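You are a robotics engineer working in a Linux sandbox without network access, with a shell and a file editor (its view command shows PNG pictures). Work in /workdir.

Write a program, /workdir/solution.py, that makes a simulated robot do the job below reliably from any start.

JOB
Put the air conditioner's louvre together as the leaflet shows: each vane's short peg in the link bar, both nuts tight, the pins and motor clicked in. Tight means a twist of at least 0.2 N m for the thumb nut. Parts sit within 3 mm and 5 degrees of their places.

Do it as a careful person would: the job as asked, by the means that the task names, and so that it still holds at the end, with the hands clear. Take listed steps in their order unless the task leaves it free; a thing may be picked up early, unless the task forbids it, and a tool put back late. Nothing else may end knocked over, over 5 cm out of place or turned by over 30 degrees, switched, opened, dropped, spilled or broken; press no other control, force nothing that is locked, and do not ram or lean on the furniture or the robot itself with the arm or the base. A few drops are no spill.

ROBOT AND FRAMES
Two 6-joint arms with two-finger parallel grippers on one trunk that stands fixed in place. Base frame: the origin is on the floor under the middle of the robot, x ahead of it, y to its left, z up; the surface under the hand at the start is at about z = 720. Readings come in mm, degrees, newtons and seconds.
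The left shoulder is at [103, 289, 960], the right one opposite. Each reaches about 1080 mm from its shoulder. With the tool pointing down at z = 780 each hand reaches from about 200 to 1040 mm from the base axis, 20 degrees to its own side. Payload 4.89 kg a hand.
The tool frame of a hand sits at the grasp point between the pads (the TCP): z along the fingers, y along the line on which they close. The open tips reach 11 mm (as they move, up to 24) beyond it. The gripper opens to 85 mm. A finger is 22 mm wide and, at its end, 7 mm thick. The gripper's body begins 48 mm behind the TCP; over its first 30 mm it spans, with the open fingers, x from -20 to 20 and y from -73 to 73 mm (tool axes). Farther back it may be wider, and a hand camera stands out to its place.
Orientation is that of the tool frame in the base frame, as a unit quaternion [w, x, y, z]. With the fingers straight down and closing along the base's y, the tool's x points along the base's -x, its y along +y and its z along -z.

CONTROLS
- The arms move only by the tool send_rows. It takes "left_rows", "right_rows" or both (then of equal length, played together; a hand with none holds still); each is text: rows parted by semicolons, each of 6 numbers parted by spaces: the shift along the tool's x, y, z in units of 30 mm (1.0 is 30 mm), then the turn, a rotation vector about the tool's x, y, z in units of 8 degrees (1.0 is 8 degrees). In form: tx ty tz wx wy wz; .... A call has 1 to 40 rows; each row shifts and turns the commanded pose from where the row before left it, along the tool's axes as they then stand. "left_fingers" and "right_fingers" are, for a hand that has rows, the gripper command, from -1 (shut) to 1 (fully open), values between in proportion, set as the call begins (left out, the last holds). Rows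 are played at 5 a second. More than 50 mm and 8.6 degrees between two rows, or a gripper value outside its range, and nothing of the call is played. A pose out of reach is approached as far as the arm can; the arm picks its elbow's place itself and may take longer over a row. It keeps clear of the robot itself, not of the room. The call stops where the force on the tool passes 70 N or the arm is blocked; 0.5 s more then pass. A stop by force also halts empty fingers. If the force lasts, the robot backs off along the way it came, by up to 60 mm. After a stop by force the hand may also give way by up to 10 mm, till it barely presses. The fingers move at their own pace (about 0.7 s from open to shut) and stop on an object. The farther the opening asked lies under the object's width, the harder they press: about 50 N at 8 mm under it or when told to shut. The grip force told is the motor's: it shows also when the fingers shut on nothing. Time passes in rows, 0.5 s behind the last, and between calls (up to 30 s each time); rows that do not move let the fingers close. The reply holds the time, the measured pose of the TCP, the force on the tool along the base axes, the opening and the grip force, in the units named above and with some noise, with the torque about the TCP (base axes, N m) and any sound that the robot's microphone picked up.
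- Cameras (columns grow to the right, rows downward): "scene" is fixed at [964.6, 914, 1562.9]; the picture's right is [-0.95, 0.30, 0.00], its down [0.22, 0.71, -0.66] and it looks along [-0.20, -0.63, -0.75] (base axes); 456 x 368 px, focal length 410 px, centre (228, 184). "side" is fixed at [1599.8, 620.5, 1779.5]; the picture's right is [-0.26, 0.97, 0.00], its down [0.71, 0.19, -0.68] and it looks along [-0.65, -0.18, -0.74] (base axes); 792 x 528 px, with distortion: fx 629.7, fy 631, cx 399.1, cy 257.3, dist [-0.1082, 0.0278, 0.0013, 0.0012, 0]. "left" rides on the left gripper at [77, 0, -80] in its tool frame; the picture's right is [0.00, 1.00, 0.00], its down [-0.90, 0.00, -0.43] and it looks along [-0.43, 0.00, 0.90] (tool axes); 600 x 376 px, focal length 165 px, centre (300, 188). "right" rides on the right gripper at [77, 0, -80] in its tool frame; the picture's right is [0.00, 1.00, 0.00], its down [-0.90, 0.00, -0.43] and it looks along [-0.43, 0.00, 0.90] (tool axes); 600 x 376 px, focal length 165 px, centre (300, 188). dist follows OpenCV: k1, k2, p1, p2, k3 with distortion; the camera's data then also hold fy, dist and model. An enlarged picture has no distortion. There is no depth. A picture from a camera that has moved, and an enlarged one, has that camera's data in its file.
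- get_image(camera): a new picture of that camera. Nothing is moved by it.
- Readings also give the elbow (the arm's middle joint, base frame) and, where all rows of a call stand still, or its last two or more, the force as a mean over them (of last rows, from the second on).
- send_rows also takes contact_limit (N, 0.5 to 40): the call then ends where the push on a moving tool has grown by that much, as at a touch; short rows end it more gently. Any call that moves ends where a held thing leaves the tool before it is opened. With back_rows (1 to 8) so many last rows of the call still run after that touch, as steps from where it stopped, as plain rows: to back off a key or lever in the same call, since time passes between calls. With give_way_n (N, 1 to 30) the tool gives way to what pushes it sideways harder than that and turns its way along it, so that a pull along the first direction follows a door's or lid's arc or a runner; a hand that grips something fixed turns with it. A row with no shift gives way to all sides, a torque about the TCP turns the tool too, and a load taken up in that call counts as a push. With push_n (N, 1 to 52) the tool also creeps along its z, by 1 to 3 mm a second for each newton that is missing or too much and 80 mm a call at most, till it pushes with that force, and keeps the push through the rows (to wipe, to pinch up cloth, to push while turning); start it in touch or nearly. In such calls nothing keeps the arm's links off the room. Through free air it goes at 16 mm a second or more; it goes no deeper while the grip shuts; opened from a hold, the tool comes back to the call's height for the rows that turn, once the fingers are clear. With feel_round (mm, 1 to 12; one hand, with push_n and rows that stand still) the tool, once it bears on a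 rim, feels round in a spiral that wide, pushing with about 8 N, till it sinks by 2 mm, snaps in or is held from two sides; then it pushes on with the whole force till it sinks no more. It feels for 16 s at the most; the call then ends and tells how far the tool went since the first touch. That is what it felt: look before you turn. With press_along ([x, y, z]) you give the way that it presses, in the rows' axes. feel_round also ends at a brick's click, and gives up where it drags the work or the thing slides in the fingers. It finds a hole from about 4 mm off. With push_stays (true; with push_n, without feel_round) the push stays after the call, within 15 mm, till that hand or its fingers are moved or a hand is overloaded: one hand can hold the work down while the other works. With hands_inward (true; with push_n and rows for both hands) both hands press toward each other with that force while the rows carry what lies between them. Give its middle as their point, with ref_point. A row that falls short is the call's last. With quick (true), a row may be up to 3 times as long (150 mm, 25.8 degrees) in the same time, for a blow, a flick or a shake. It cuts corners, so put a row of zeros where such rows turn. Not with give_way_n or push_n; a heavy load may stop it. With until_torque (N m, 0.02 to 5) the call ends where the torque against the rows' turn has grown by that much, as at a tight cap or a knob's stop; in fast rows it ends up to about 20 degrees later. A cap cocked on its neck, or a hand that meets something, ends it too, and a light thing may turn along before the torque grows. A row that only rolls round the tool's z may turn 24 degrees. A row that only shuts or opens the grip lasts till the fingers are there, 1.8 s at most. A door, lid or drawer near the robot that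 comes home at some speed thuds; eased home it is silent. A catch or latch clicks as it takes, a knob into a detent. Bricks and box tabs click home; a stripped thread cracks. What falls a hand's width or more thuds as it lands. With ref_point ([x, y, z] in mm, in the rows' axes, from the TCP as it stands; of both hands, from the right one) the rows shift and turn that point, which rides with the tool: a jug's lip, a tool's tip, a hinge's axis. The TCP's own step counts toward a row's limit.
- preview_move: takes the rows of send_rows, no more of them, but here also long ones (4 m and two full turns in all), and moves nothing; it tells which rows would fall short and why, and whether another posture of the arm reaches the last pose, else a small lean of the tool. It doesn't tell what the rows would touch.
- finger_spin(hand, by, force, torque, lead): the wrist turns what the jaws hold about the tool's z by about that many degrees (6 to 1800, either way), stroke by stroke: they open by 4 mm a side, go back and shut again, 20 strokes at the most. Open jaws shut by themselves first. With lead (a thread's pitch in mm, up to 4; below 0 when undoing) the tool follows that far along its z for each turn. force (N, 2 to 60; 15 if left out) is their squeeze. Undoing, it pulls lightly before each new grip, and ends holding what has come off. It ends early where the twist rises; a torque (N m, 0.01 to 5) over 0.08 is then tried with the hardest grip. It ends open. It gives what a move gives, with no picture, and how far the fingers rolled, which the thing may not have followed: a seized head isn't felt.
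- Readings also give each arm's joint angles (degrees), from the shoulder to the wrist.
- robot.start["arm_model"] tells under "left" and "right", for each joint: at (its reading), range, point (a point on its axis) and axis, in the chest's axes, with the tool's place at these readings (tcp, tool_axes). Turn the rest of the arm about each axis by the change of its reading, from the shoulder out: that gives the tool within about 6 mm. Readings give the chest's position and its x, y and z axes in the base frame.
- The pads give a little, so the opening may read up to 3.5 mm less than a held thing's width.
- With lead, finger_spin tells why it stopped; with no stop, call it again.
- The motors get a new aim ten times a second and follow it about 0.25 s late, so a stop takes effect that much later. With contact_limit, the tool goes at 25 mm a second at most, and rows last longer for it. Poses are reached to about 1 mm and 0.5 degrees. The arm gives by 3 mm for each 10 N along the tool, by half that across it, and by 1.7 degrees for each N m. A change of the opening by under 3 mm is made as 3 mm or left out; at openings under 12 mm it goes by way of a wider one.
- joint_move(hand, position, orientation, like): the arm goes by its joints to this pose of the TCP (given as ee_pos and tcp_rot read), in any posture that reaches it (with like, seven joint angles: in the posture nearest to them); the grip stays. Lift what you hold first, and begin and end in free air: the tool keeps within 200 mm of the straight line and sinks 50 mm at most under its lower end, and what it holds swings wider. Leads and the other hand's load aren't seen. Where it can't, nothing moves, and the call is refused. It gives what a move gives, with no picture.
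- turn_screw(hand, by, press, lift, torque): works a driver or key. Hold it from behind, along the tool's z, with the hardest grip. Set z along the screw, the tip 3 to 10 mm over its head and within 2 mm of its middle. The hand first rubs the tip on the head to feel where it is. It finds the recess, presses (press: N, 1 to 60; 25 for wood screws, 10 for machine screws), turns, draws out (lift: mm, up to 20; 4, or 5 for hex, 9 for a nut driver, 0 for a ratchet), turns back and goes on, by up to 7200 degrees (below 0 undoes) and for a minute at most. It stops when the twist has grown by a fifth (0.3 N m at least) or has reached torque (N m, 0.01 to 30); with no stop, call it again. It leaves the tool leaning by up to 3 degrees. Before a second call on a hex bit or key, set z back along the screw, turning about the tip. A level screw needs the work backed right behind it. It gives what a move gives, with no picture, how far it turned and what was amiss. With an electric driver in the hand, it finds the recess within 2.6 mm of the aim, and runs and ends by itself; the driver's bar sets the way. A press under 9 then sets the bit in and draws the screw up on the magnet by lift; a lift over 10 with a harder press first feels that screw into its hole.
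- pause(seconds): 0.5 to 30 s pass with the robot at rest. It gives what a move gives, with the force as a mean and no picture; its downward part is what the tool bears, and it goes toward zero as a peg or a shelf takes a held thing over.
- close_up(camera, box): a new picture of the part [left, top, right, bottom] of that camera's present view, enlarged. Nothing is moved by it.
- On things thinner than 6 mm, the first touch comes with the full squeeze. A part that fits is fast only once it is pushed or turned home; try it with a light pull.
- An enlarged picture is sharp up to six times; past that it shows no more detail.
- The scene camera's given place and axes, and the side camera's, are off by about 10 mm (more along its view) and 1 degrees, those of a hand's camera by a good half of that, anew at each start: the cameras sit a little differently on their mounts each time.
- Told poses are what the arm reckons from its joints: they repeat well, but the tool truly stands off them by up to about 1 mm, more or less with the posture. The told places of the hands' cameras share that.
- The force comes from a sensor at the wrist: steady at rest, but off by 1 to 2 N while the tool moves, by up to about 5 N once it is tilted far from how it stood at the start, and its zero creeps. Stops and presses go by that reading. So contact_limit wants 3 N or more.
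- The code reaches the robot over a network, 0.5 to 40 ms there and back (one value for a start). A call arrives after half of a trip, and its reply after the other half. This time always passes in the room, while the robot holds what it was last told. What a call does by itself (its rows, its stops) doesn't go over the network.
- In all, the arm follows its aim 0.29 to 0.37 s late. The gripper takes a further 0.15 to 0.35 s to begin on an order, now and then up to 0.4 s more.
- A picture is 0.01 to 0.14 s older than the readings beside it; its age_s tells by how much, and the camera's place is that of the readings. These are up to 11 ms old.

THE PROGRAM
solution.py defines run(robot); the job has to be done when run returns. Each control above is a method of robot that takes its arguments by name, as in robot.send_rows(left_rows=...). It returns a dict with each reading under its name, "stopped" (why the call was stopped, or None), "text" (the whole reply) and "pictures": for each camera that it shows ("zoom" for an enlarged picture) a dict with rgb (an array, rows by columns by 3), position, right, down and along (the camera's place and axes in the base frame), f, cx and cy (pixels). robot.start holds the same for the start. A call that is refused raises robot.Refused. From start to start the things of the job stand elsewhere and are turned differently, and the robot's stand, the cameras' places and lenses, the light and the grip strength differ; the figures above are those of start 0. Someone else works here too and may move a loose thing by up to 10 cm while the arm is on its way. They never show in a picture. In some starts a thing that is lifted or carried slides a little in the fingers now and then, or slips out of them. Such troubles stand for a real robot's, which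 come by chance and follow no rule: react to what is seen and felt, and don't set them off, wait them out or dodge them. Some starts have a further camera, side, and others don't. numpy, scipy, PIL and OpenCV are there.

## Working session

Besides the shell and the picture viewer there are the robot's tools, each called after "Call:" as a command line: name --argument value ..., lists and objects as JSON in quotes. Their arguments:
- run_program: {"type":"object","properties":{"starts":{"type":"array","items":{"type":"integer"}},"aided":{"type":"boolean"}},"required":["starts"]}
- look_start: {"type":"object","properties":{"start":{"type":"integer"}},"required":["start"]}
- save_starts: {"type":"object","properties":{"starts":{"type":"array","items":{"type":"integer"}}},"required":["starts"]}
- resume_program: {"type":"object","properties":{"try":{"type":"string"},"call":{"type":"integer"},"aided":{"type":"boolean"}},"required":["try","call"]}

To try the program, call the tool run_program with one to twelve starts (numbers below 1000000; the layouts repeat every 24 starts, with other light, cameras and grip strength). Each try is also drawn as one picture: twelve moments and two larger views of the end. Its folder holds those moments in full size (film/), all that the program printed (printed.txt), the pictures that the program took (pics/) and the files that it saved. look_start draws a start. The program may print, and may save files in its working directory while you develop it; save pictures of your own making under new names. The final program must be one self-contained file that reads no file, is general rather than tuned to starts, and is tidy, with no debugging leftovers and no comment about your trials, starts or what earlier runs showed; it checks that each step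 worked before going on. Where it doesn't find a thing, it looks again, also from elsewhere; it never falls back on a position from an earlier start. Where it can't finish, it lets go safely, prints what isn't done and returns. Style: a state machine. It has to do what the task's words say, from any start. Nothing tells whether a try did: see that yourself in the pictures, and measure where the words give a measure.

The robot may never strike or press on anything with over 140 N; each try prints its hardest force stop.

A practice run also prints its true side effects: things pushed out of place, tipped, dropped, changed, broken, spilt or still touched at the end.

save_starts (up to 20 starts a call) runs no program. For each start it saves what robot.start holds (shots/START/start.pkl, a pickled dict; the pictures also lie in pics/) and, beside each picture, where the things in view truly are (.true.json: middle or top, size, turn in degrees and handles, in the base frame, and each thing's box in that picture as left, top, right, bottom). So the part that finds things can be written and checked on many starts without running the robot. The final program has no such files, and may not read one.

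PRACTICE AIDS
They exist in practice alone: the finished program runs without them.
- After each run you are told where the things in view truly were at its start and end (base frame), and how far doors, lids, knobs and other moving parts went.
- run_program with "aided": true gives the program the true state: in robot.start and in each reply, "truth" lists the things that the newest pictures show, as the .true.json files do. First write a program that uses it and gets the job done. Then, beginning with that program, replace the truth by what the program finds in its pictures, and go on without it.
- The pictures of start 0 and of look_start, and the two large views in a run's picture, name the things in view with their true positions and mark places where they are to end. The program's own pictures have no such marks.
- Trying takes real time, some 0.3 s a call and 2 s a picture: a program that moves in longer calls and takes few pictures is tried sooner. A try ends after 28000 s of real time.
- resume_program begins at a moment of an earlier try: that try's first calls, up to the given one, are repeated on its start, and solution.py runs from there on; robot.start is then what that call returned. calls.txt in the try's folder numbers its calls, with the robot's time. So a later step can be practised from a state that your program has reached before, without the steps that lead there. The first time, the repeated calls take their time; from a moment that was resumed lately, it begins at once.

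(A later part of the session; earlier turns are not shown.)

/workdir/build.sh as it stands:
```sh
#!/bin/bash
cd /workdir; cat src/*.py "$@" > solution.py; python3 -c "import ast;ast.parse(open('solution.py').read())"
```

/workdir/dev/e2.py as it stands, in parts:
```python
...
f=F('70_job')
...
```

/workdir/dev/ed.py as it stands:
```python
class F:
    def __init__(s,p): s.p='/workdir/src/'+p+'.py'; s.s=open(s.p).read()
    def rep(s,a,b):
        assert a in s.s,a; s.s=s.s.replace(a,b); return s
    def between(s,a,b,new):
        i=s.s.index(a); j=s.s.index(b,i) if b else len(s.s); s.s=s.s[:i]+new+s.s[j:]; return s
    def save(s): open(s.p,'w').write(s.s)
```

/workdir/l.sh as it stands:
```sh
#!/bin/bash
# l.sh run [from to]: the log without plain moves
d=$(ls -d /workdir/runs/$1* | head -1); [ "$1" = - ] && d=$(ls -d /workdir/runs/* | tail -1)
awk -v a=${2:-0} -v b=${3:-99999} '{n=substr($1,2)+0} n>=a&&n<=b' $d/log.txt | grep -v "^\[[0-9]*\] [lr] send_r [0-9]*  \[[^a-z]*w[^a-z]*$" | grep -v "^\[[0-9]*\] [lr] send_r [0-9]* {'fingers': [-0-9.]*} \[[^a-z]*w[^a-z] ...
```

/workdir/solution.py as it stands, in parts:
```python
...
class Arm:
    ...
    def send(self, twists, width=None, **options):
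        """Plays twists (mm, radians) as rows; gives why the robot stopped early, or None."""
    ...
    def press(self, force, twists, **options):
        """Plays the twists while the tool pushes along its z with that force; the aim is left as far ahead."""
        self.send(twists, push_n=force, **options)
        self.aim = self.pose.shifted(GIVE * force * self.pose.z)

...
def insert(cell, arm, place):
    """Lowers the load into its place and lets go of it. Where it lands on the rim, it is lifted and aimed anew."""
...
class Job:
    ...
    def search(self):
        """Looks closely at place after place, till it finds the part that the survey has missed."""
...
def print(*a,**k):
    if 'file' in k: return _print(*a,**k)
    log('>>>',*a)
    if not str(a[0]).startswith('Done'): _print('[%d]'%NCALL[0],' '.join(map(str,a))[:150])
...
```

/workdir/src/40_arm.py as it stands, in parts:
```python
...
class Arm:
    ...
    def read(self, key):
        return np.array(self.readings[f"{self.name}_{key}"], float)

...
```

View /workdir/runs/034_start146/film.png

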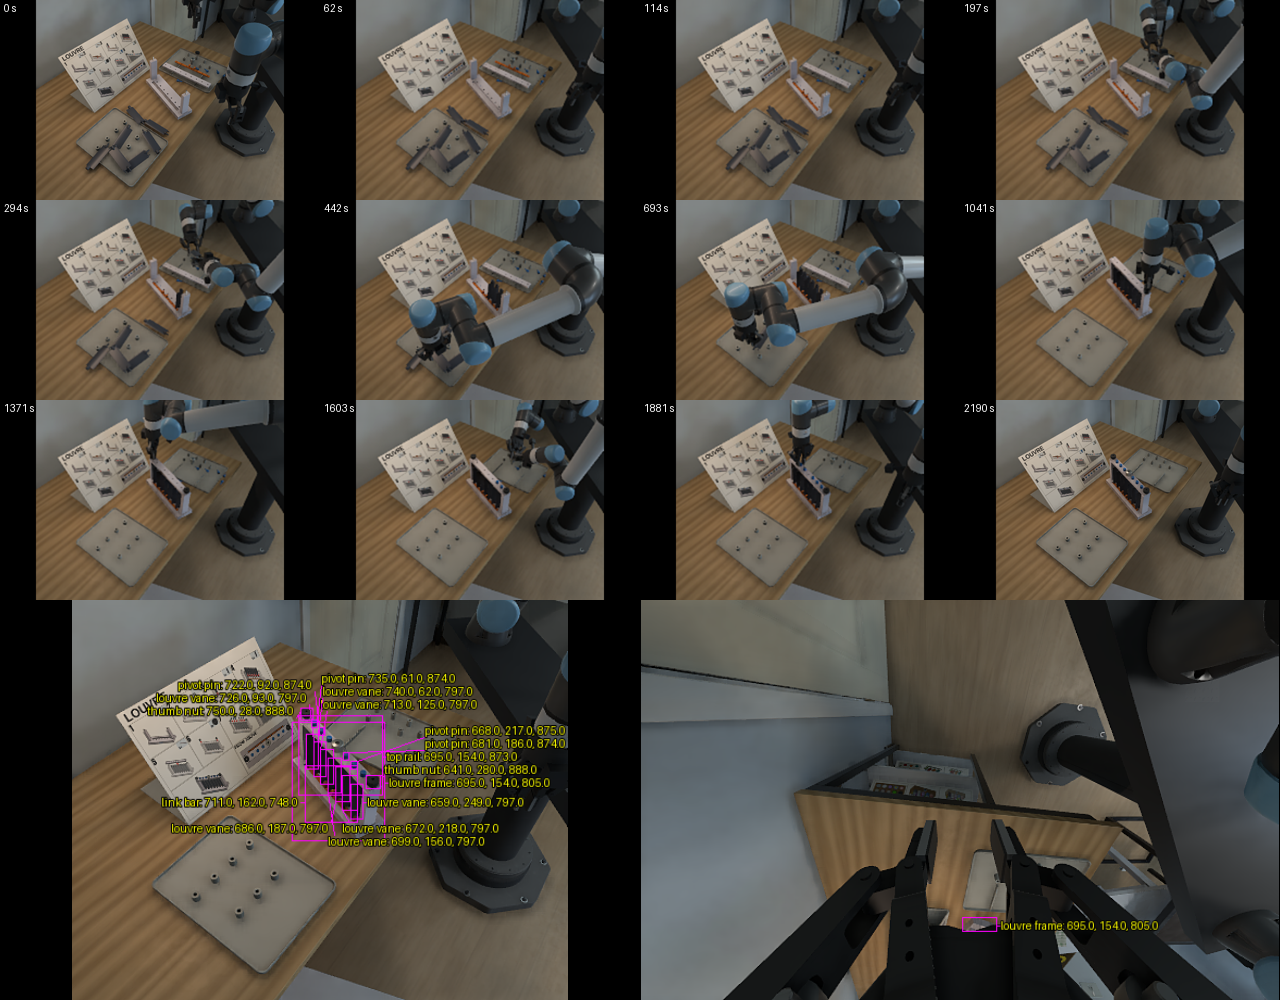

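```bash
cd /workdir && grep -E "^\[(41[4-9]|42[0-9]|43[0-9]|44[0-5])\]" runs/034_start146*/log.txt | grep -E "send_r|finger" | sed 's/  */ /g' | cut -c1-120; echo; grep -n -i "STOP" runs/034_start132*/log.txt | grep -iv "changed by as much\|torque asked\|touch" | cut -c1-220
```

```text
[414] l finger 1 {'hand': 'left', 'by': 1080, 'lead': 1.0, 'torque': 0.06, 'force': 15} [748.4 28. 916.8] w40.3 F [0. 0.
[415] l finger 1 {'hand': 'left', 'by': 1080, 'lead': 1.0, 'torque': 0.06, 'force': 15} [749.1 27.7 914.2] w39.9 F [-0.3
[416] l finger 1 {'hand': 'left', 'by': 1080, 'lead': 1.0, 'torque': 0.06, 'force': 15} [748.3 27.6 914.2] w39.7 F [0.1 
[417] l send_r 24 [748.4 27.5 914.1] w39.7 F [-0.1 0. -0.1] T-0.02 
[418] l send_r 4 {'fingers': -0.59} [748.5 27.7 914.2] w25.6 F [ 0.7 -0.7 0. ] 
[419] l send_r 17 {'push_n': 25} [748.9 27.4 909.8] w26.0 F [-3.1 2.7 24.9] T0.23 
[420] l send_r 11 {'push_n': 25} [749. 27.3 909. ] w26.0 F [-2.6 1. 23.8] T0.28 
[421] l send_r 11 {'push_n': 25} [749.1 27.2 906.9] w26.5 F [-1.8 -0.5 22. ] T0.21 
[422] l send_r 4 {'fingers': -0.19} [749.1 27.2 906.6] w34.9 F [0.1 0.1 0.7] 
[423] l send_r 2 [748.1 27.6 910.9] w34.9 F [-0.1 0.2 0.1] 
[424] l send_r 2 [748.1 27.6 910.8] w34.9 F [-0.3 0. -0.4] 
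[425] l send_r 2 [748.8 27.6 911.7] w34.9 F [-0.3 0. 0.1] 
[426] l send_r 4 {'fingers': -0.59} [748.8 27.6 911.8] w26.5 F [ 0.2 0.2 -0.3] 
[427] l send_r 17 {'push_n': 25} [749.2 26.9 907.5] w26.9 F [-1.6 0.3 22.5] T0.14 
[428] l send_r 11 {'push_n': 25} [749.4 26.7 903.9] w26.9 F [-2.3 -0.1 23.5] T0.14 
[429] l send_r 4 {'fingers': -0.18} [750.3 26.5 903.8] w35.3 F [0. 0.5 0.1] 
[430] l send_r 2 [749.6 27.4 911. ] w35.7 F [0. 0.1 0.1] 
[431] l send_r 2 [749.7 27.4 911. ] w35.7 F [ 0. -0.2 0. ] 
[432] l send_r 2 [750.6 27.3 911.9] w35.7 F [ 0. 0.4 -0.3] 
[433] l send_r 4 {'fingers': -0.59} [750.3 26.8 912.2] w26.9 F [-0.7 -1.8 0.4] 
[434] l send_r 17 {'push_n': 25} [749.8 25.8 907.4] w26.9 F [-4.1 -1.9 22.9] T-0.04 
[435] l send_r 17 {'push_n': 25} [750.4 25.3 902.1] w26.5 F [-4.9 -4. 26.6] T0.07 
[436] l send_r 4 {'fingers': -0.19} [750.4 25.3 902.2] w34.9 F [0.1 0.1 0.5] 
[437] l send_r 2 [750.6 27.2 910.1] w34.9 F [-0.1 0.2 -0.3] 
[438] l send_r 2 [750.2 25. 912.3] w34.9 F [ 0.2 0.5 -0.1] 
[439] l send_r 4 {'fingers': -0.59} [750.2 25. 912.4] w26.5 F [ 1.1 0.6 -0.3] 
[440] l send_r 17 {'push_n': 25} [750.3 24.3 907.8] w25.6 F [-4.1 -0.4 23.3] T0.20 
[441] l send_r 11 {'push_n': 25} [750. 24.2 906.4] w26.0 F [-4.4 0.2 24.9] T0.28 
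[442] l send_r 4 {'fingers': -0.2} [750. 24.2 906.4] w34.9 F [ 0.3 -0.2 0.5] 
[443] l send_r 2 [750.4 24.9 910.4] w34.9 F [0.2 0.3 0. ] 
[444] l send_r 2 [750.1 24. 912.5] w34.9 F [-0.2 0.1 0. ] 
[445] l send_r 5 [749.8 23.9 957.6] w34.9 F [0. 0. 0.3] 

186:[149] l send_r 3  [938.5 355.2 817.8] w8.7 F [0.4 1.4 0.3] STOP row 3 (left hand): the held thing left the tool; the commanded pose is now the measu 
789:[604] l send_r 6 {'push_n': 40} [823.5 188.5 914.4] w0.0 F [1.2 1.3 2.4] STOP row 3 (left hand): the force on the tool passed its limit at 70 N (the readings are  heard: snap
```

```bash
cd /workdir && grep -c snap runs/034_start1*/log.txt; grep -h -i "thud\|crack" runs/034_start1*/log.txt | cut -c1-200; W=190 ./l.sh 034_start132 196 232 | grep -v "fit frame"
```

```text
runs/034_start132/log.txt:7
runs/034_start142/log.txt:7
runs/034_start146/log.txt:7
runs/034_start152/log.txt:7
[199] inspected [977.76 530.58 732.05] vane 978,530,732/90 q87
[199] pick left grip4 slant 89 tips [3. 4.8 56.5] lean 4 open 52 cost 49 [978.29 530.59 732.27] cpu 2.7
[199] == take step 4 t472
[201] fit pick_up vane q0.88 d [-0.7 0.57 -0.09] [-0.73 -0.26 0.2 ]
[203] l send_r 10 {cl: 4.0} [981.3 525.3 752.5] w52.4 F [0.3 1.4 -0.1] 
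[206] >>> Setback: the fingers did not get hold of the vane
[206] == recover step 4 t494
[206] == plan step 4 t494
[206] == choose step 4 t494
[210] fit remeasure vane tray q0.73 d [-0.16 3.41 0. ] [-0. 0.02 -0.04]
[210] inspected [978.29 530.59 732.27] vane 968,519,730/90 q93
[210] pick left grip1 slant 105 tips [2.4 0.7 126.5] lean 14 open 28 cost 45 [968.76 519.35 730.96] cpu 1.5
[210] == take step 4 t497
[212] fit pick_up vane q0.94 d [-0.63 -0.06 0.08] [-0.05 0.08 0.12]
[214] l send_r 10 {cl: 4.0} [1014.2 466.9 753.8] w27.6 F [0.6 0.9 0.6] 
[216] l send_r 5 {cl: 20} [1015. 467.5 773.7] w14.3 F [0.6 -0.1 0. ] 
[218] fit locate_load vane q0.64 d [-8.75 0.25 10.59] [-1.24 -12.12 -2.5 ]
[218] == carry step 4 t515 left grip1 slant 117 tips [-11.1 -4.5 130.5]
[220] fit locate_load vane q0.78 d [4.81 -0.47 -3.85] [-0.67 -3.38 -3.04]
[222] fit locate_load vane q0.43 d [-5.25 1.34 -6.64] [0.38 20.47 2.61]
[222] >>> Setback: the vane is not seen in the left hand
[222] == recover step 4 t531 left grip1 slant 120 tips [-5.8 -2.8 128.7]
[222] == carry step 4 t531 left grip1 slant 120 tips [-5.8 -2.8 128.7]
[225] fit locate_load vane q0.80 d [-1.55 0.02 0.01] [-0.01 3.54 -0.5 ]
[227] fit locate_load vane q0.49 d [-4.76 0.47 -6.72] [0.9 19.42 1.37]
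[229] fit locate_load vane q0.67 d [8.7 -0.34 -3.1 ] [0.87 -2.2 3.11]
[231] r send_r 10 {cl: 4.0} [489.1 -70.4 855.1] w51.5 F [2. -1.5 -0.7] 
```

```bash
cd /workdir && ./build.sh && python3 - <<'E'
import ast,re,collections
s=open('solution.py').read(); t=ast.parse(s)
uses=collections.Counter()
for n in ast.walk(t):
    if isinstance(n,ast.Name) and isinstance(n.ctx,ast.Load): uses[n.id]+=1
    if isinstance(n,ast.Attribute) and isinstance(n.ctx,ast.Load): uses[n.attr]+=1
defs=set()
for n in ast.walk(t):
    if isinstance(n,(ast.FunctionDef,ast.ClassDef)): defs.add(n.name)
    if isinstance(n,ast.Name) and isinstance(n.ctx,ast.Store): defs.add(n.id)
    if isinstance(n,ast.Attribute) and isinstance(n.ctx,ast.Store): defs.add(n.attr)
print('unused',sorted(d for d in defs if not uses[d] and not d.startswith('_')))
import builtins
args={a.arg for n in ast.walk(t) if isinstance(n,ast.arguments) for a in n.args+n.kwonlyargs+[x for x in (n.vararg,n.kwarg) if x]}
imps={(a.asname or a.name) for n in ast.walk(t) if isinstance(n,(ast.Import,ast.ImportFrom)) for a in n.names}
exc={n.name for n in ast.walk(t) if isinstance(n,ast.ExceptHandler)}
print('undefined',{n.id for n in ast.walk(t) if isinstance(n,ast.Name)}-defs-args-imps-exc-set(dir(builtins)))
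for n in ast.walk(t):
    if isinstance(n,ast.FunctionDef):
        used={m.id for m in ast.walk(n) if isinstance(m,ast.Name)}
        u=[a.arg for a in n.args.args if a.arg not in used and a.arg!='self']
        if u: print('unused arg',n.name,u)
print(len(s.split('\n')),'lines;',[l.strip() for l in s.split('\n') if re.search(r'open\(|pickle|truth|print\(|TODO|start \d|trial',l)])
E
grep -n "options" src/40_arm.py | sed -n 1,20p
```

```text
unused ['score']
undefined set()
2574 lines; ['print(f"Setback: {trouble}")', 'print(f"Done: {self.step[0].name} ({self.cell.steps_done + 1} of {len(LEAFLET)})")', 'print("The louvre is together.")', 'print(f"Setback: {trouble}")', 'print("Not done:", ", ".join(left + [f"putting back the {thing.kind.name}" for thing in cell.displaced()]))']
178:    def send(self, twists, width=None, **options):
183:            options[f"{self.name}_fingers"] = 2 * self.asked / OPEN - 1
186:                                **options)["stopped"]
191:    def follow(self, poses, rest=0, **options):
194:        stopped = self.send([a.twist_to(b) for a, b in zip(poses, poses[1:])] + [np.zeros(6)] * rest, **options)
199:    def straight(self, goal, step=ROW_SHIFT, **options):
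202:        return self.follow([self.aim.toward(goal, (i + 1) / count) for i in range(count)], **options)
204:    def shift(self, by, step=ROW_SHIFT, **options):
205:        return self.straight(self.aim.shifted(by), step, **options)
222:    def press(self, force, twists, **options):
224:        self.send(twists, push_n=force, **options)
```

```bash
cd /workdir && cat src/35_search.py | sed -n 1,210p
```

```text
# ---------------------------------------------------------------- finding things on the table

PLAN_LEVEL = TABLE + 16
FINE = (3, 2.2, 1.5, 1, 0.8, 0.6, 0.5, 0.4)     # how far edges are looked for, round by round
LOOSE, STANDING = (8, 8, 8, 15, 15, 15), (10, 10, 0.02, 0.05, 0.05, 5)       # how far a pose may be off
ON_TABLE, IN_FRAME = (3, 3, 0.5, 0.03, 0.03, 1), (1.5, 1.5, 3, 2, 2, 4)
ON_PIVOTS = (0.2, 0.2, 0.3, 0.2, 0.2, 6)
IN_HAND, IN_OTHER_HAND = (4, 0.5, 4, 5, 10, 5), (1, 1, 1, 1.5, 1.5, 1.5)
DOUBTFUL, FAIR, SURE = 0.45, 0.62, 0.7      # shares of a thing's outline that the pictures bear out
UNLIKELY = (0.012, 0.003)       # the support that a pose has to gain for each mm and degree off the expected one
NUDGES = grid(range(-10, 11), range(-10, 11), [0])


def plan_view(views, middle, size, pixel, level=PLAN_LEVEL):
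    """The views drawn as one picture from straight above, true to scale at that level; pixel is in mm."""
    height, (columns, rows) = 1e4, (np.array(size) / pixel).astype(int)
    camera = Pose([*middle[:2], level + height], np.diag([1.0, -1.0, -1.0]))
    plan = dict(rgb=np.zeros((rows, columns, 3), np.uint8), f=height / pixel, cx=columns / 2, cy=rows / 2)
    places = View(plan, camera).on_level(np.mgrid[:rows, :columns][::-1].transpose(1, 2, 0), level)
    nearest, source = np.full((rows, columns), np.inf), np.zeros((rows, columns), np.uint8)
    for number, view in enumerate(views, 1):
        coarse = places[::4, ::4]
        shown = view.shows(coarse.reshape(-1, 3)).reshape(coarse.shape[:2]).astype(np.uint8)
        shown = cv2.resize(cv2.erode(shown, np.ones((3, 3))), (columns, rows), interpolation=cv2.INTER_NEAREST)
        distance = np.where(shown, np.linalg.norm(places - view.camera.p, axis=2), np.inf)
        shrink = pixel * view.f / (view.camera.p[2] - level)
        rgb = cv2.GaussianBlur(view.rgb, (0, 0), max(0.35 * shrink, 0.1))
        better = distance < nearest
        plan["rgb"][better] = cv2.remap(rgb, view.project(places).astype(np.float32), None, cv2.INTER_CUBIC)[better]
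        nearest[better], source[better] = distance[better], number
    plan = View(plan, camera)
    plan.valid &= (source > 0) & (cv2.morphologyEx(source, cv2.MORPH_GRADIENT, np.ones((7, 7))) == 0)
    return plan


def paint_map(colours, paint):
    """How well each of the colours fits that paint (0 to 1)."""
    red, green, blue = np.moveaxis(colours, -1, 0)
    measures = ((red - blue) / (red + blue + 20), 0.05), ((red + green + blue) / 3, 25)
    return np.prod([np.clip(np.minimum(measure - low, high - measure) / soft + 0.7, 0, 1)
                    for (measure, soft), (low, high) in zip(measures, paint)], axis=0)


@functools.lru_cache(None)
def template(kind, way):
    """A thing that lies that way, as seen from above and from the middle of its paint.

    Gives its pose, its edge samples, the directions across them, places on the paint and places just beside it."""
    patch = way.patch or kind.shape
    centre, radius = patch.bounds
    pose = Pose(-way.rotation @ centre, way.rotation)
    eye, steps = pose.local(1e4 * EZ), np.linspace(-radius - 5, radius + 5, 90)
    places = grid(steps, steps, [0])
    on, near, beside = (patch.hides(eye, pose.local(places - 2 * radius * EZ), swell) for swell in (-0.8, 2, 5))
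    samples, across, _ = kind.shape.visible_outline(eye)
    pose = pose.shifted(-np.median(pose(samples)[:, 2]) * EZ)
    return (pose, evenly(pose(samples), 90), evenly(across @ pose.R.T, 90),
            evenly(places[on], 23), evenly(places[beside & ~near], 23))


def likely_poses(kind, plan, most):
    """The poses at which the plan looks most like a thing of that kind."""
    centre, radius = kind.shape.bounds
    pixel = (plan.camera.p[2] - PLAN_LEVEL) / plan.f
    tolerance = int(np.ceil((0.8 + radius / 70) / pixel))
    margin = int((radius + 25) / pixel)
    edges = [np.int16(layer) - cv2.blur(layer, (int(20 / pixel),) * 2) for layer in plan.edge_maps(tolerance)]
    paints = list({way.paint for way in kind.ways})
    maps = np.pad(edges + [np.int16(255 * paint_map(plan.smooth, paint) * plan.valid) for paint in paints],
                  ((0, 0), (margin,) * 2, (margin,) * 2))
    strides = np.array([1, maps.shape[2], maps[0].size])

    def mean_at(seeds, places, layers):
        offsets = np.round(places[:, :2] * [1, -1] / pixel) @ strides[:2] + layers * strides[2]
        return maps.take(offsets.astype(int)[:, None] + seeds).sum(0, dtype=np.int16) / (255 * len(places))

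    found = []
    for way in kind.ways:
        paint = DIRECTIONS + paints.index(way.paint)
        seeds = np.argwhere(cv2.blur(maps[paint], (3, 3))[::tolerance, ::tolerance] > 100) @ strides[1::-1] * tolerance
        for yaw in np.arange(0, way.period, np.degrees(1.5 * tolerance * pixel / radius)):
            turned = Pose(R=turn(EZ, yaw))
            pose, *places = template(kind, way)
            samples, across, on, beside = map(turned, places)
            layers = plan.layers(across)
            hopeful = seeds[mean_at(seeds, on[::3], paint) > 0.45]
            hopeful = hopeful[mean_at(hopeful, samples[::7], layers[::7]) > 0.05]
            scores = (mean_at(hopeful, samples, layers) * mean_at(hopeful, on, paint)
                      * (1 - 0.6 * mean_at(hopeful, beside, paint)))
            found += [(scores[i], hopeful[i], turned, pose) for i in np.argsort(-scores)[:4 * most] if scores[i] > 0.03]
    poses = []
    for score, seed, turned, pose in sorted(found, key=lambda entry: -entry[0])[:100 * most]:
        pose = turned.shifted(plan.on_level(np.array(divmod(seed, strides[1])[::-1]) - margin, PLAN_LEVEL)) @ pose
        near = [other for other in poses if np.linalg.norm((pose(centre) - other(centre))[:2]) < 8 + 0.2 * radius]
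        if len(near) < 4 and all(np.trace(pose.R.T @ other.R) < 2.7 for other in near):
            poses.append(pose)
            if len(poses) == most:
                break
    return poses


def settle(kind, rough, views):
    """The thing that the views show at about that pose in the plan; its height and tilt are still unknown."""
    shape = kind.shape
    middle, radius = rough(shape.bounds[0]), shape.bounds[1]
    views = [view for view in views if view.shows(rough(evenly(shape.balls[:, :3], 20))).any()]
    if not views:
        return Thing(kind, rough, 0.0)
    sight = min(([*middle[:2], PLAN_LEVEL] - view.camera.p for view in views), key=np.linalg.norm)
    rises = np.arange(0, 27 if kind.loose else 1, 2.0) - height_over_table(placed(shape.balls, rough))
    aside = np.arange(-1, 2) * (0.5 + radius / 80) if kind.loose else np.arange(-14, 15, 2.0)
    shifts = (np.outer(rises, sight / sight[2])[:, None] + grid(aside, aside, [0])).reshape(-1, 3)
    axes = axes_from(EZ, np.cross(EZ, rough.z if abs(rough.z[2]) < 0.9 else rough.x))
    options = []
    for tip in Rotation.from_rotvec(kind.wobble @ axes.T, degrees=True).as_matrix():
        pose = Pose(middle + tip @ (rough.p - middle), tip @ rough.R)
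        scores = sum(view.agreement(shape, pose, shifts, 2) for view in views)
        options.append((scores.max(), pose.shifted(shifts[scores.argmax()])))
    return refit(kind, max(options, key=lambda option: option[0])[1], views)


def painted(kind, pose, views):
    """How well the views show the thing's paint where it should be (0 to 1)."""
    way = max(kind.ways, key=lambda way: way.rotation[2] @ pose.R[2])
    places = pose(evenly((way.patch or kind.shape).balls[:, :3], 40))
    pixels = [np.round(view.project(places[view.shows(places, (kind.shape, pose))])).astype(int) for view in views]
    colours = np.vstack([view.smooth[spots[:, 1], spots[:, 0]] for view, spots in zip(views, pixels)])
    return float(np.mean(paint_map(colours, way.paint))) if len(colours) else 0.0


def refit(kind, rough, views):
    """The thing that the views show within a few mm of that pose, or of one that looks like it."""
    size = min(kind.shape.bounds[1], 100 if kind.loose else 200)
    reaches = np.array([1.5, 1.2, 1, 0.8, 0.6, 0.5, 0.4]) * (1 + size / 70)
    for _ in range(4 if kind.lookalikes else 1):
        pose, edges = fit(kind.shape, rough, views, reaches, LOOSE if kind.loose else STANDING)
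        if not kind.doubt[0] <= edges <= kind.doubt[1]:
            break
        start, rough = rough, likeliest(kind, pose, views)
        if max(start.gap_to(rough)) < 0.4:
            break
    sunk = height_over_table(placed(kind.shape.balls, pose)) < -6
    return Thing(kind, pose, 0.0 if sunk else edges * min(1.0, 0.3 + painted(kind, pose, views)))


def track(shape, expected, views, slack, anchor, turns, shifts):
    """The pose of a body that may have turned and shifted about the anchor from the expected one, and its support."""
    starts = []
    for rotation in turns:
        start = anchor @ Pose(R=rotation) @ anchor.inverse() @ expected
        scores = sum(view.agreement(shape, start, shifts @ anchor.R.T, 3) for view in views)
        starts.append((scores.max(), start.shifted(anchor.R @ shifts[scores.argmax()])))
    options = []
    for start in [expected] + [start for _, start in sorted(starts, key=lambda entry: -entry[0])[:3]]:
        pose, quality = fit(shape, start, views, FINE, slack, anchor)
        quality -= np.dot(anchor.gap_to(pose @ expected.inverse() @ anchor), UNLIKELY)
        options.append((pose, quality, samples_seen(shape, pose, views)))
    plenty = 0.6 * max(count for *_, count in options) + 1      # a pose that hides most of the body proves little
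    return max(options, key=lambda option: option[1] * min(option[2] / plenty, 1))[:2]


def remeasure(thing, views):
    """Renews the pose of a thing that stands on the table, if the views show enough of it."""
    if samples_seen(*thing.body, views) > 40:
        pose, quality = track(*thing.body, views, STANDING, thing.pose, [turn(EZ, yaw) for yaw in range(-5, 6)], NUDGES)
        if quality > DOUBTFUL:
            thing.pose = pose


def shoved(thing, views):
    """The thing where the views show it, if it has been shoved by up to 120 mm and 40 degrees."""
    shifts, options = grid(range(-120, 121, 4), range(-120, 121, 4), [0]), []
    for yaw in range(-40, 41, 2):
        pose = Pose(thing.pose.p, turn(EZ, yaw) @ thing.pose.R)
        scores = sum(view.agreement(thing.kind.shape, pose, shifts, 3) for view in views)
        options.append((scores.max(), pose.shifted(shifts[scores.argmax()])))
    starts = [thing.pose] + [pose for _, pose in sorted(options, key=lambda option: -option[0])[:4]]
    return max((refit(thing.kind, start, views) for start in starts), key=lambda option: option.support)


def overlap(thing, other, eye):
    """The share of the thing that lies in the other one, or in line with it as seen from the eye."""
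    shape, pose = other.body
    places = thing.pose(evenly(thing.kind.shape.balls[:, :3], 40))
    return shape.hides(pose.local(eye), pose.local(places + 50 * unit(places - eye)), 2.0).mean()


def distinct(guesses, views):
    """The guesses that are borne out and are not another reading of a surer one; the surest first."""
    def evidence(thing):
        balls = placed(thing.kind.shape.balls, thing.pose)
        footprint = (np.linalg.norm(balls[:, :2] - thing.middle[:2], axis=1) + balls[:, 3]).max()
        return thing.support * footprint ** 0.3

    things = []
    for thing in sorted(guesses, key=evidence, reverse=True):
        eyes = [thing.middle + 1e4 * EZ]
        if thing.support < SURE:
            eyes += sorted((view.camera.p for view in views), key=lambda eye: np.linalg.norm(eye - thing.middle))[:2]
        rivals = [other for other in things if 0.4 < other.kind.shape.bounds[1] / thing.kind.shape.bounds[1] < 2.5]
        if thing.support > DOUBTFUL and all(overlap(thing, other, eye) < 0.6 for other in rivals for eye in eyes):
            things.append(thing)
    return things


def guesses(kinds, plan, views):
    """What the pictures may show; kinds maps each kind to the number of poses that are tried for it."""
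    return [settle(kind, pose, views) for kind, most in kinds.items() for pose in likely_poses(kind, plan, most)]
```

```bash
cd /workdir && python3 - <<'E'
import sys; sys.path.insert(0,'dev')
from ed import F
F('35_search').rep('for score, seed, turned, pose in sorted(found','for _, seed, turned, pose in sorted(found').save()
F('40_arm').rep('def press(self, force, twists, **options):','def press(self, force, twists):').rep('self.send(twists, push_n=force, **options)','self.send(twists, push_n=force)').save()
E
./build.sh && awk 'length>120' solution.py; python3 -c "import solution" && cp solution.py final_v1.py && md5sum solution.py && tail -5 solution.py
```

```text
4ac826d38ceef4111a81233570b73c25  solution.py
        print("Not done:", ", ".join(left + [f"putting back the {thing.kind.name}" for thing in cell.displaced()]))


def run(robot):
    Job(robot).run()
```

Call:
run_program --starts '[240,243,258,244]'

```text
start 240: the program ran to its end; ended at 2444 s after 948 calls; force stops 0; side effects: none; picture: runs/035_start240/film.png
truly, at the start (base frame, mm): louvre frame middle [768.0, 241.0, 805.0], turned 145.0 degrees; link bar middle [523.0, -21.0, 748.0], turned -45.0 degrees; louvre vane middle [838.0, 436.0, 735.0], turned -64.0 degrees; louvre vane middle [942.0, 417.0, 739.0], turned 13.0 degrees; louvre vane middle [1056.0, 485.0, 733.0], turned -134.0 degrees; louvre vane middle [915.0, 366.0, 730.0], turned -64.0 degrees; louvre vane middle [838.0, 437.0, 731.0], turned 116.0 degrees; louvre vane middle [899.0, 297.0, 736.0], turned 58.0 degrees; louvre vane middle [910.0, 548.0, 734.0], turned -138.0 degrees; top rail middle [569.0, 25.0, 741.0], turned -45.0 degrees; thumb nut middle [414.0, -102.0, 734.0], turned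 153.0 degrees; thumb nut middle [599.0, 92.0, 733.0], turned 147.0 degrees; pivot pin middle [432.0, 90.0, 731.0], turned -28.0 degrees; pivot pin middle [473.0, -89.0, 731.0], turned -58.0 degrees; pivot pin middle [533.0, 129.0, 727.0], turned 68.0 degrees; pivot pin middle [457.0, -58.0, 731.0], turned 26.0 degrees
truly, at the end (base frame, mm): louvre frame middle [767.0, 239.0, 805.0], turned 145.0 degrees; link bar middle [756.0, 225.0, 748.0], turned 144.0 degrees; louvre vane middle [848.0, 177.0, 797.0], turned 145.0 degrees; louvre vane middle [736.0, 255.0, 797.0], turned 146.0 degrees; louvre vane middle [681.0, 294.0, 797.0], turned 144.0 degrees; louvre vane middle [709.0, 274.0, 797.0], turned 146.0 degrees; louvre vane middle [820.0, 196.0, 797.0], turned 145.0 degrees; louvre vane middle [764.0, 235.0, 797.0], turned 146.0 degrees; louvre vane middle [792.0, 216.0, 797.0], turned 145.0 degrees; top rail middle [767.0, 238.0, 873.0], turned -35.0 degrees; thumb nut middle [879.0, 160.0, 888.0], turned 22.0 degrees; thumb nut middle [655.0, 318.0, 888.0], turned 24.0 degrees; pivot pin middle [851.0, 180.0, 874.0], turned -94.0 degrees; pivot pin middle [795.0, 219.0, 874.0], turned 135.0 degrees; pivot pin middle [684.0, 297.0, 874.0], turned -102.0 degrees; pivot pin middle [712.0, 278.0, 874.0], turned 152.0 degrees
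Done: link bar (1 of 18)
Done: vane (2 of 18)
Setback: the fingers did not get hold of the vane
Done: vane (3 of 18)
Done: vane (4 of 18)
Done: vane (5 of 18)
Done: vane (6 of 18)
Done: vane (7 of 18)
Done: vane (8 of 18)
Done: top rail (9 of 18)
Done: thumb nut (10 of 18)
Done: thumb nut (11 of 18)
Setback: the fingers did not get hold of the pin
Done: pin (12 of 18)
Setback: the pin did not come up
Done: pin (13 of 18)
Done: pin (14 of 18)
Done: pin (15 of 18)
Done: pin (16 of 18)
Done: pin (17 of 18)
Setback: the right arm did not arrive: stopped in row 9 (right hand): the held thing left the tool; the commanded pose is now the measured one
Done: motor (18 of 18)
The louvre is together.

start 243: the program ran to its end; ended at 2327 s after 839 calls; force stops 0; side effects: none; picture: runs/035_start243/film.png
truly, at the start (base frame, mm): louvre frame middle [771.0, 103.0, 805.0], turned 122.0 degrees; link bar middle [594.0, -92.0, 748.0], turned -45.0 degrees; louvre vane middle [955.0, 234.0, 738.0], turned -23.0 degrees; louvre vane middle [929.0, 377.0, 738.0], turned 13.0 degrees; louvre vane middle [1065.0, 429.0, 734.0], turned 39.0 degrees; louvre vane middle [1033.0, 480.0, 733.0], turned -134.0 degrees; louvre vane middle [848.0, 290.0, 733.0], turned 46.0 degrees; louvre vane middle [968.0, 243.0, 733.0], turned -134.0 degrees; louvre vane middle [959.0, 388.0, 730.0], turned -60.0 degrees; top rail middle [640.0, -46.0, 741.0], turned -45.0 degrees; thumb nut middle [443.0, -50.0, 734.0], turned -176.0 degrees; thumb nut middle [557.0, -107.0, 734.0], turned 40.0 degrees; pivot pin middle [488.0, -70.0, 731.0], turned 22.0 degrees; pivot pin middle [519.0, -164.0, 731.0], turned 13.0 degrees; pivot pin middle [615.0, -191.0, 741.0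], turned -45.0 degrees; pivot pin middle [559.0, -210.0, 731.0], turned -45.0 degrees
truly, at the end (base frame, mm): louvre frame middle [753.0, 110.0, 805.0], turned 122.0 degrees; link bar middle [738.0, 101.0, 748.0], turned 122.0 degrees; louvre vane middle [786.0, 50.0, 797.0], turned 124.0 degrees; louvre vane middle [749.0, 108.0, 797.0], turned 121.0 degrees; louvre vane middle [695.0, 194.0, 797.0], turned 123.0 degrees; louvre vane middle [767.0, 79.0, 797.0], turned 122.0 degrees; louvre vane middle [803.0, 21.0, 797.0], turned 123.0 degrees; louvre vane middle [731.0, 136.0, 797.0], turned 125.0 degrees; louvre vane middle [713.0, 165.0, 797.0], turned 123.0 degrees; top rail middle [753.0, 110.0, 873.0], turned -58.0 degrees; thumb nut middle [681.0, 226.0, 888.0], turned -101.0 degrees; thumb nut middle [826.0, -6.0, 888.0], turned 144.0 degrees; pivot pin middle [807.0, 24.0, 874.0], turned 112.0 degrees; pivot pin middle [735.0, 139.0, 874.0], turned 128.0 degrees; pivot pin middle [771.0, 81.0, 874.0], turned -37.0 degrees; pivot pin middle [717.0, 168.0, 874.0], turned 127.0 degrees
Done: link bar (1 of 18)
Setback: the fingers did not get hold of the vane
Setback: the fingers did not get hold of the vane
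Setback: the fingers did not get hold of the vane
Setback: the fingers did not get down to the vane
Done: vane (2 of 18)
Done: vane (3 of 18)
Done: vane (4 of 18)
Done: vane (5 of 18)
Done: vane (6 of 18)
Done: vane (7 of 18)
Done: vane (8 of 18)
Done: top rail (9 of 18)
Done: thumb nut (10 of 18)
Done: thumb nut (11 of 18)
Done: pin (12 of 18)
Done: pin (13 of 18)
Done: pin (14 of 18)
Done: pin (15 of 18)
Done: pin (16 of 18)
Done: pin (17 of 18)
Done: motor (18 of 18)
The louvre is together.

start 258: the program ran to its end; ended at 2488 s after 920 calls; force stops 0; side effects: none; picture: runs/035_start258/film.png
truly, at the start (base frame, mm): louvre frame middle [800.0, 106.0, 805.0], turned 118.0 degrees; link bar middle [587.0, -85.0, 748.0], turned -45.0 degrees; louvre vane middle [929.0, 327.0, 740.0], turned 117.0 degrees; louvre vane middle [1113.0, 379.0, 734.0], turned 7.0 degrees; louvre vane middle [963.0, 273.0, 736.0], turned 171.0 degrees; louvre vane middle [848.0, 338.0, 734.0], turned 104.0 degrees; louvre vane middle [872.0, 266.0, 729.0], turned 37.0 degrees; louvre vane middle [945.0, 428.0, 734.0], turned 175.0 degrees; louvre vane middle [1056.0, 362.0, 733.0], turned -26.0 degrees; top rail middle [633.0, -39.0, 741.0], turned -45.0 degrees; thumb nut middle [518.0, -63.0, 734.0], turned -146.0 degrees; thumb nut middle [435.0, -151.0, 732.0], turned 72.0 degrees; pivot pin middle [718.0, -48.0, 727.0], turned -27.0 degrees; pivot pin middle [385.0, -95.0, 732.0], turned -141.0 degrees; pivot pin middle [475.0, -165.0, 734.0], turned 44.0 degrees; pivot pin middle [426.0, -74.0, 731.0], turned -121.0 degrees
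truly, at the end (base frame, mm): louvre frame middle [795.0, 105.0, 805.0], turned 118.0 degrees; link bar middle [779.0, 96.0, 748.0], turned -62.0 degrees; louvre vane middle [791.0, 103.0, 797.0], turned 118.0 degrees; louvre vane middle [743.0, 193.0, 797.0], turned 118.0 degrees; louvre vane middle [775.0, 133.0, 797.0], turned 118.0 degrees; louvre vane middle [823.0, 43.0, 797.0], turned 118.0 degrees; louvre vane middle [807.0, 73.0, 797.0], turned 117.0 degrees; louvre vane middle [838.0, 12.0, 797.0], turned 119.0 degrees; louvre vane middle [759.0, 163.0, 797.0], turned 118.0 degrees; top rail middle [795.0, 104.0, 873.0], turned -62.0 degrees; thumb nut middle [731.0, 226.0, 888.0], turned -153.0 degrees; thumb nut middle [859.0, -16.0, 888.0], turned -40.0 degrees; pivot pin middle [763.0, 164.0, 874.0], turned 116.0 degrees; pivot pin middle [779.0, 134.0, 874.0], turned 38.0 degrees; pivot pin middle [827.0, 44.0, 874.0], turned 22.0 degrees; pivot pin middle [843.0, 14.0, 874.0], turned -90.0 degrees
Done: link bar (1 of 18)
Done: vane (2 of 18)
Done: vane (3 of 18)
Done: vane (4 of 18)
Done: vane (5 of 18)
Done: vane (6 of 18)
Setback: the vane did not come up
Setback: the left arm did not arrive: stopped in row 8 (left hand): the held thing left the tool; the commanded pose is now the measured one
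Setback: the vane did not come up
Done: vane (7 of 18)
Done: vane (8 of 18)
Done: top rail (9 of 18)
Done: thumb nut (10 of 18)
Done: thumb nut (11 of 18)
Setback: the pin did not come up
Done: pin (12 of 18)
Done: pin (13 of 18)
Done: pin (14 of 18)
Done: pin (15 of 18)
Done: pin (16 of 18)
Done: pin (17 of 18)
Done: motor (18 of 18)
The louvre is together.

start 244: the program ran to its end; ended at 2162 s after 846 calls; force stops 0; side effects: none; picture: runs/035_start244/film.png
truly, at the start (base frame, mm): louvre frame middle [750.0, 214.0, 805.0], turned -9.0 degrees; link bar middle [506.0, -12.0, 748.0], turned 128.0 degrees; louvre vane middle [863.0, 404.0, 741.0], turned -36.0 degrees; louvre vane middle [979.0, 574.0, 733.0], turned -135.0 degrees; louvre vane middle [982.0, 388.0, 739.0], turned 126.0 degrees; louvre vane middle [884.0, 345.0, 730.0], turned 38.0 degrees; louvre vane middle [1015.0, 309.0, 734.0], turned 168.0 degrees; louvre vane middle [831.0, 438.0, 730.0], turned -95.0 degrees; louvre vane middle [939.0, 517.0, 732.0], turned 94.0 degrees; top rail middle [569.0, 25.0, 741.0], turned -45.0 degrees; thumb nut middle [481.0, -160.0, 734.0], turned 42.0 degrees; thumb nut middle [412.0, -92.0, 734.0], turned -32.0 degrees; pivot pin middle [371.0, -89.0, 727.0], turned -114.0 degrees; pivot pin middle [515.0, -128.0, 731.0], turned 66.0 degrees; pivot pin middle [385.0, -7.0, 731.0], turned 75.0 degrees; pivot pin middle [630.0, 41.0, 727.0], turned 119.0 degrees
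truly, at the end (base frame, mm): louvre frame middle [751.0, 215.0, 805.0], turned -10.0 degrees; link bar middle [754.0, 233.0, 748.0], turned -9.0 degrees; louvre vane middle [651.0, 237.0, 797.0], turned -10.0 degrees; louvre vane middle [785.0, 214.0, 797.0], turned -9.0 degrees; louvre vane middle [852.0, 203.0, 797.0], turned -9.0 degrees; louvre vane middle [752.0, 220.0, 797.0], turned -10.0 degrees; louvre vane middle [819.0, 209.0, 797.0], turned -9.0 degrees; louvre vane middle [685.0, 231.0, 797.0], turned -9.0 degrees; louvre vane middle [718.0, 226.0, 797.0], turned -9.0 degrees; top rail middle [751.0, 216.0, 873.0], turned -10.0 degrees; thumb nut middle [616.0, 238.0, 888.0], turned 51.0 degrees; thumb nut middle [886.0, 193.0, 888.0], turned -78.0 degrees; pivot pin middle [851.0, 199.0, 874.0], turned 94.0 degrees; pivot pin middle [684.0, 227.0, 874.0], turned -179.0 degrees; pivot pin middle [650.0, 233.0, 875.0], turned 180.0 degrees; pivot pin middle [818.0, 205.0, 874.0], turned 180.0 degrees
Done: link bar (1 of 18)
Done: vane (2 of 18)
Done: vane (3 of 18)
Done: vane (4 of 18)
Done: vane (5 of 18)
Done: vane (6 of 18)
Done: vane (7 of 18)
Done: vane (8 of 18)
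Done: top rail (9 of 18)
Done: thumb nut (10 of 18)
Done: thumb nut (11 of 18)
Done: pin (12 of 18)
Done: pin (13 of 18)
Done: pin (14 of 18)
Done: pin (15 of 18)
Done: pin (16 of 18)
Done: pin (17 of 18)
Done: motor (18 of 18)
The louvre is together.
```

```bash
cd /workdir && md5sum solution.py && cat > last.py <<'E'
import sys,glob,cv2,numpy as np
ims=[]
for d in sorted(glob.glob(f'runs/{sys.argv[1]}_start*')):
    p=sorted(glob.glob(d+'/pics/*zoom*.png'),key=lambda f:int(f.split('/')[-1].split('_')[0]))[-1]
    im=cv2.imread(p); im=(255*(im/255.)**.7).astype(np.uint8); im=cv2.resize(im,(600,376))
    cv2.putText(im,d[5:]+' '+p.split('/')[-1],(5,18),0,0.55,(0,255,255),1); ims.append(im)
while len(ims)%2: ims.append(ims[0]*0)
cv2.imwrite('v/last_%s.png'%sys.argv[1],np.vstack([np.hstack(ims[i:i+2]) for i in range(0,len(ims),2)]))
E
python3 last.py 035; ls runs/035_start240; grep -il "thud" runs/035_start*/*.txt
```

```text
4ac826d38ceef4111a81233570b73c25  solution.py
calls.txt
film
film.png
pics
printed.txt
solution.py
```

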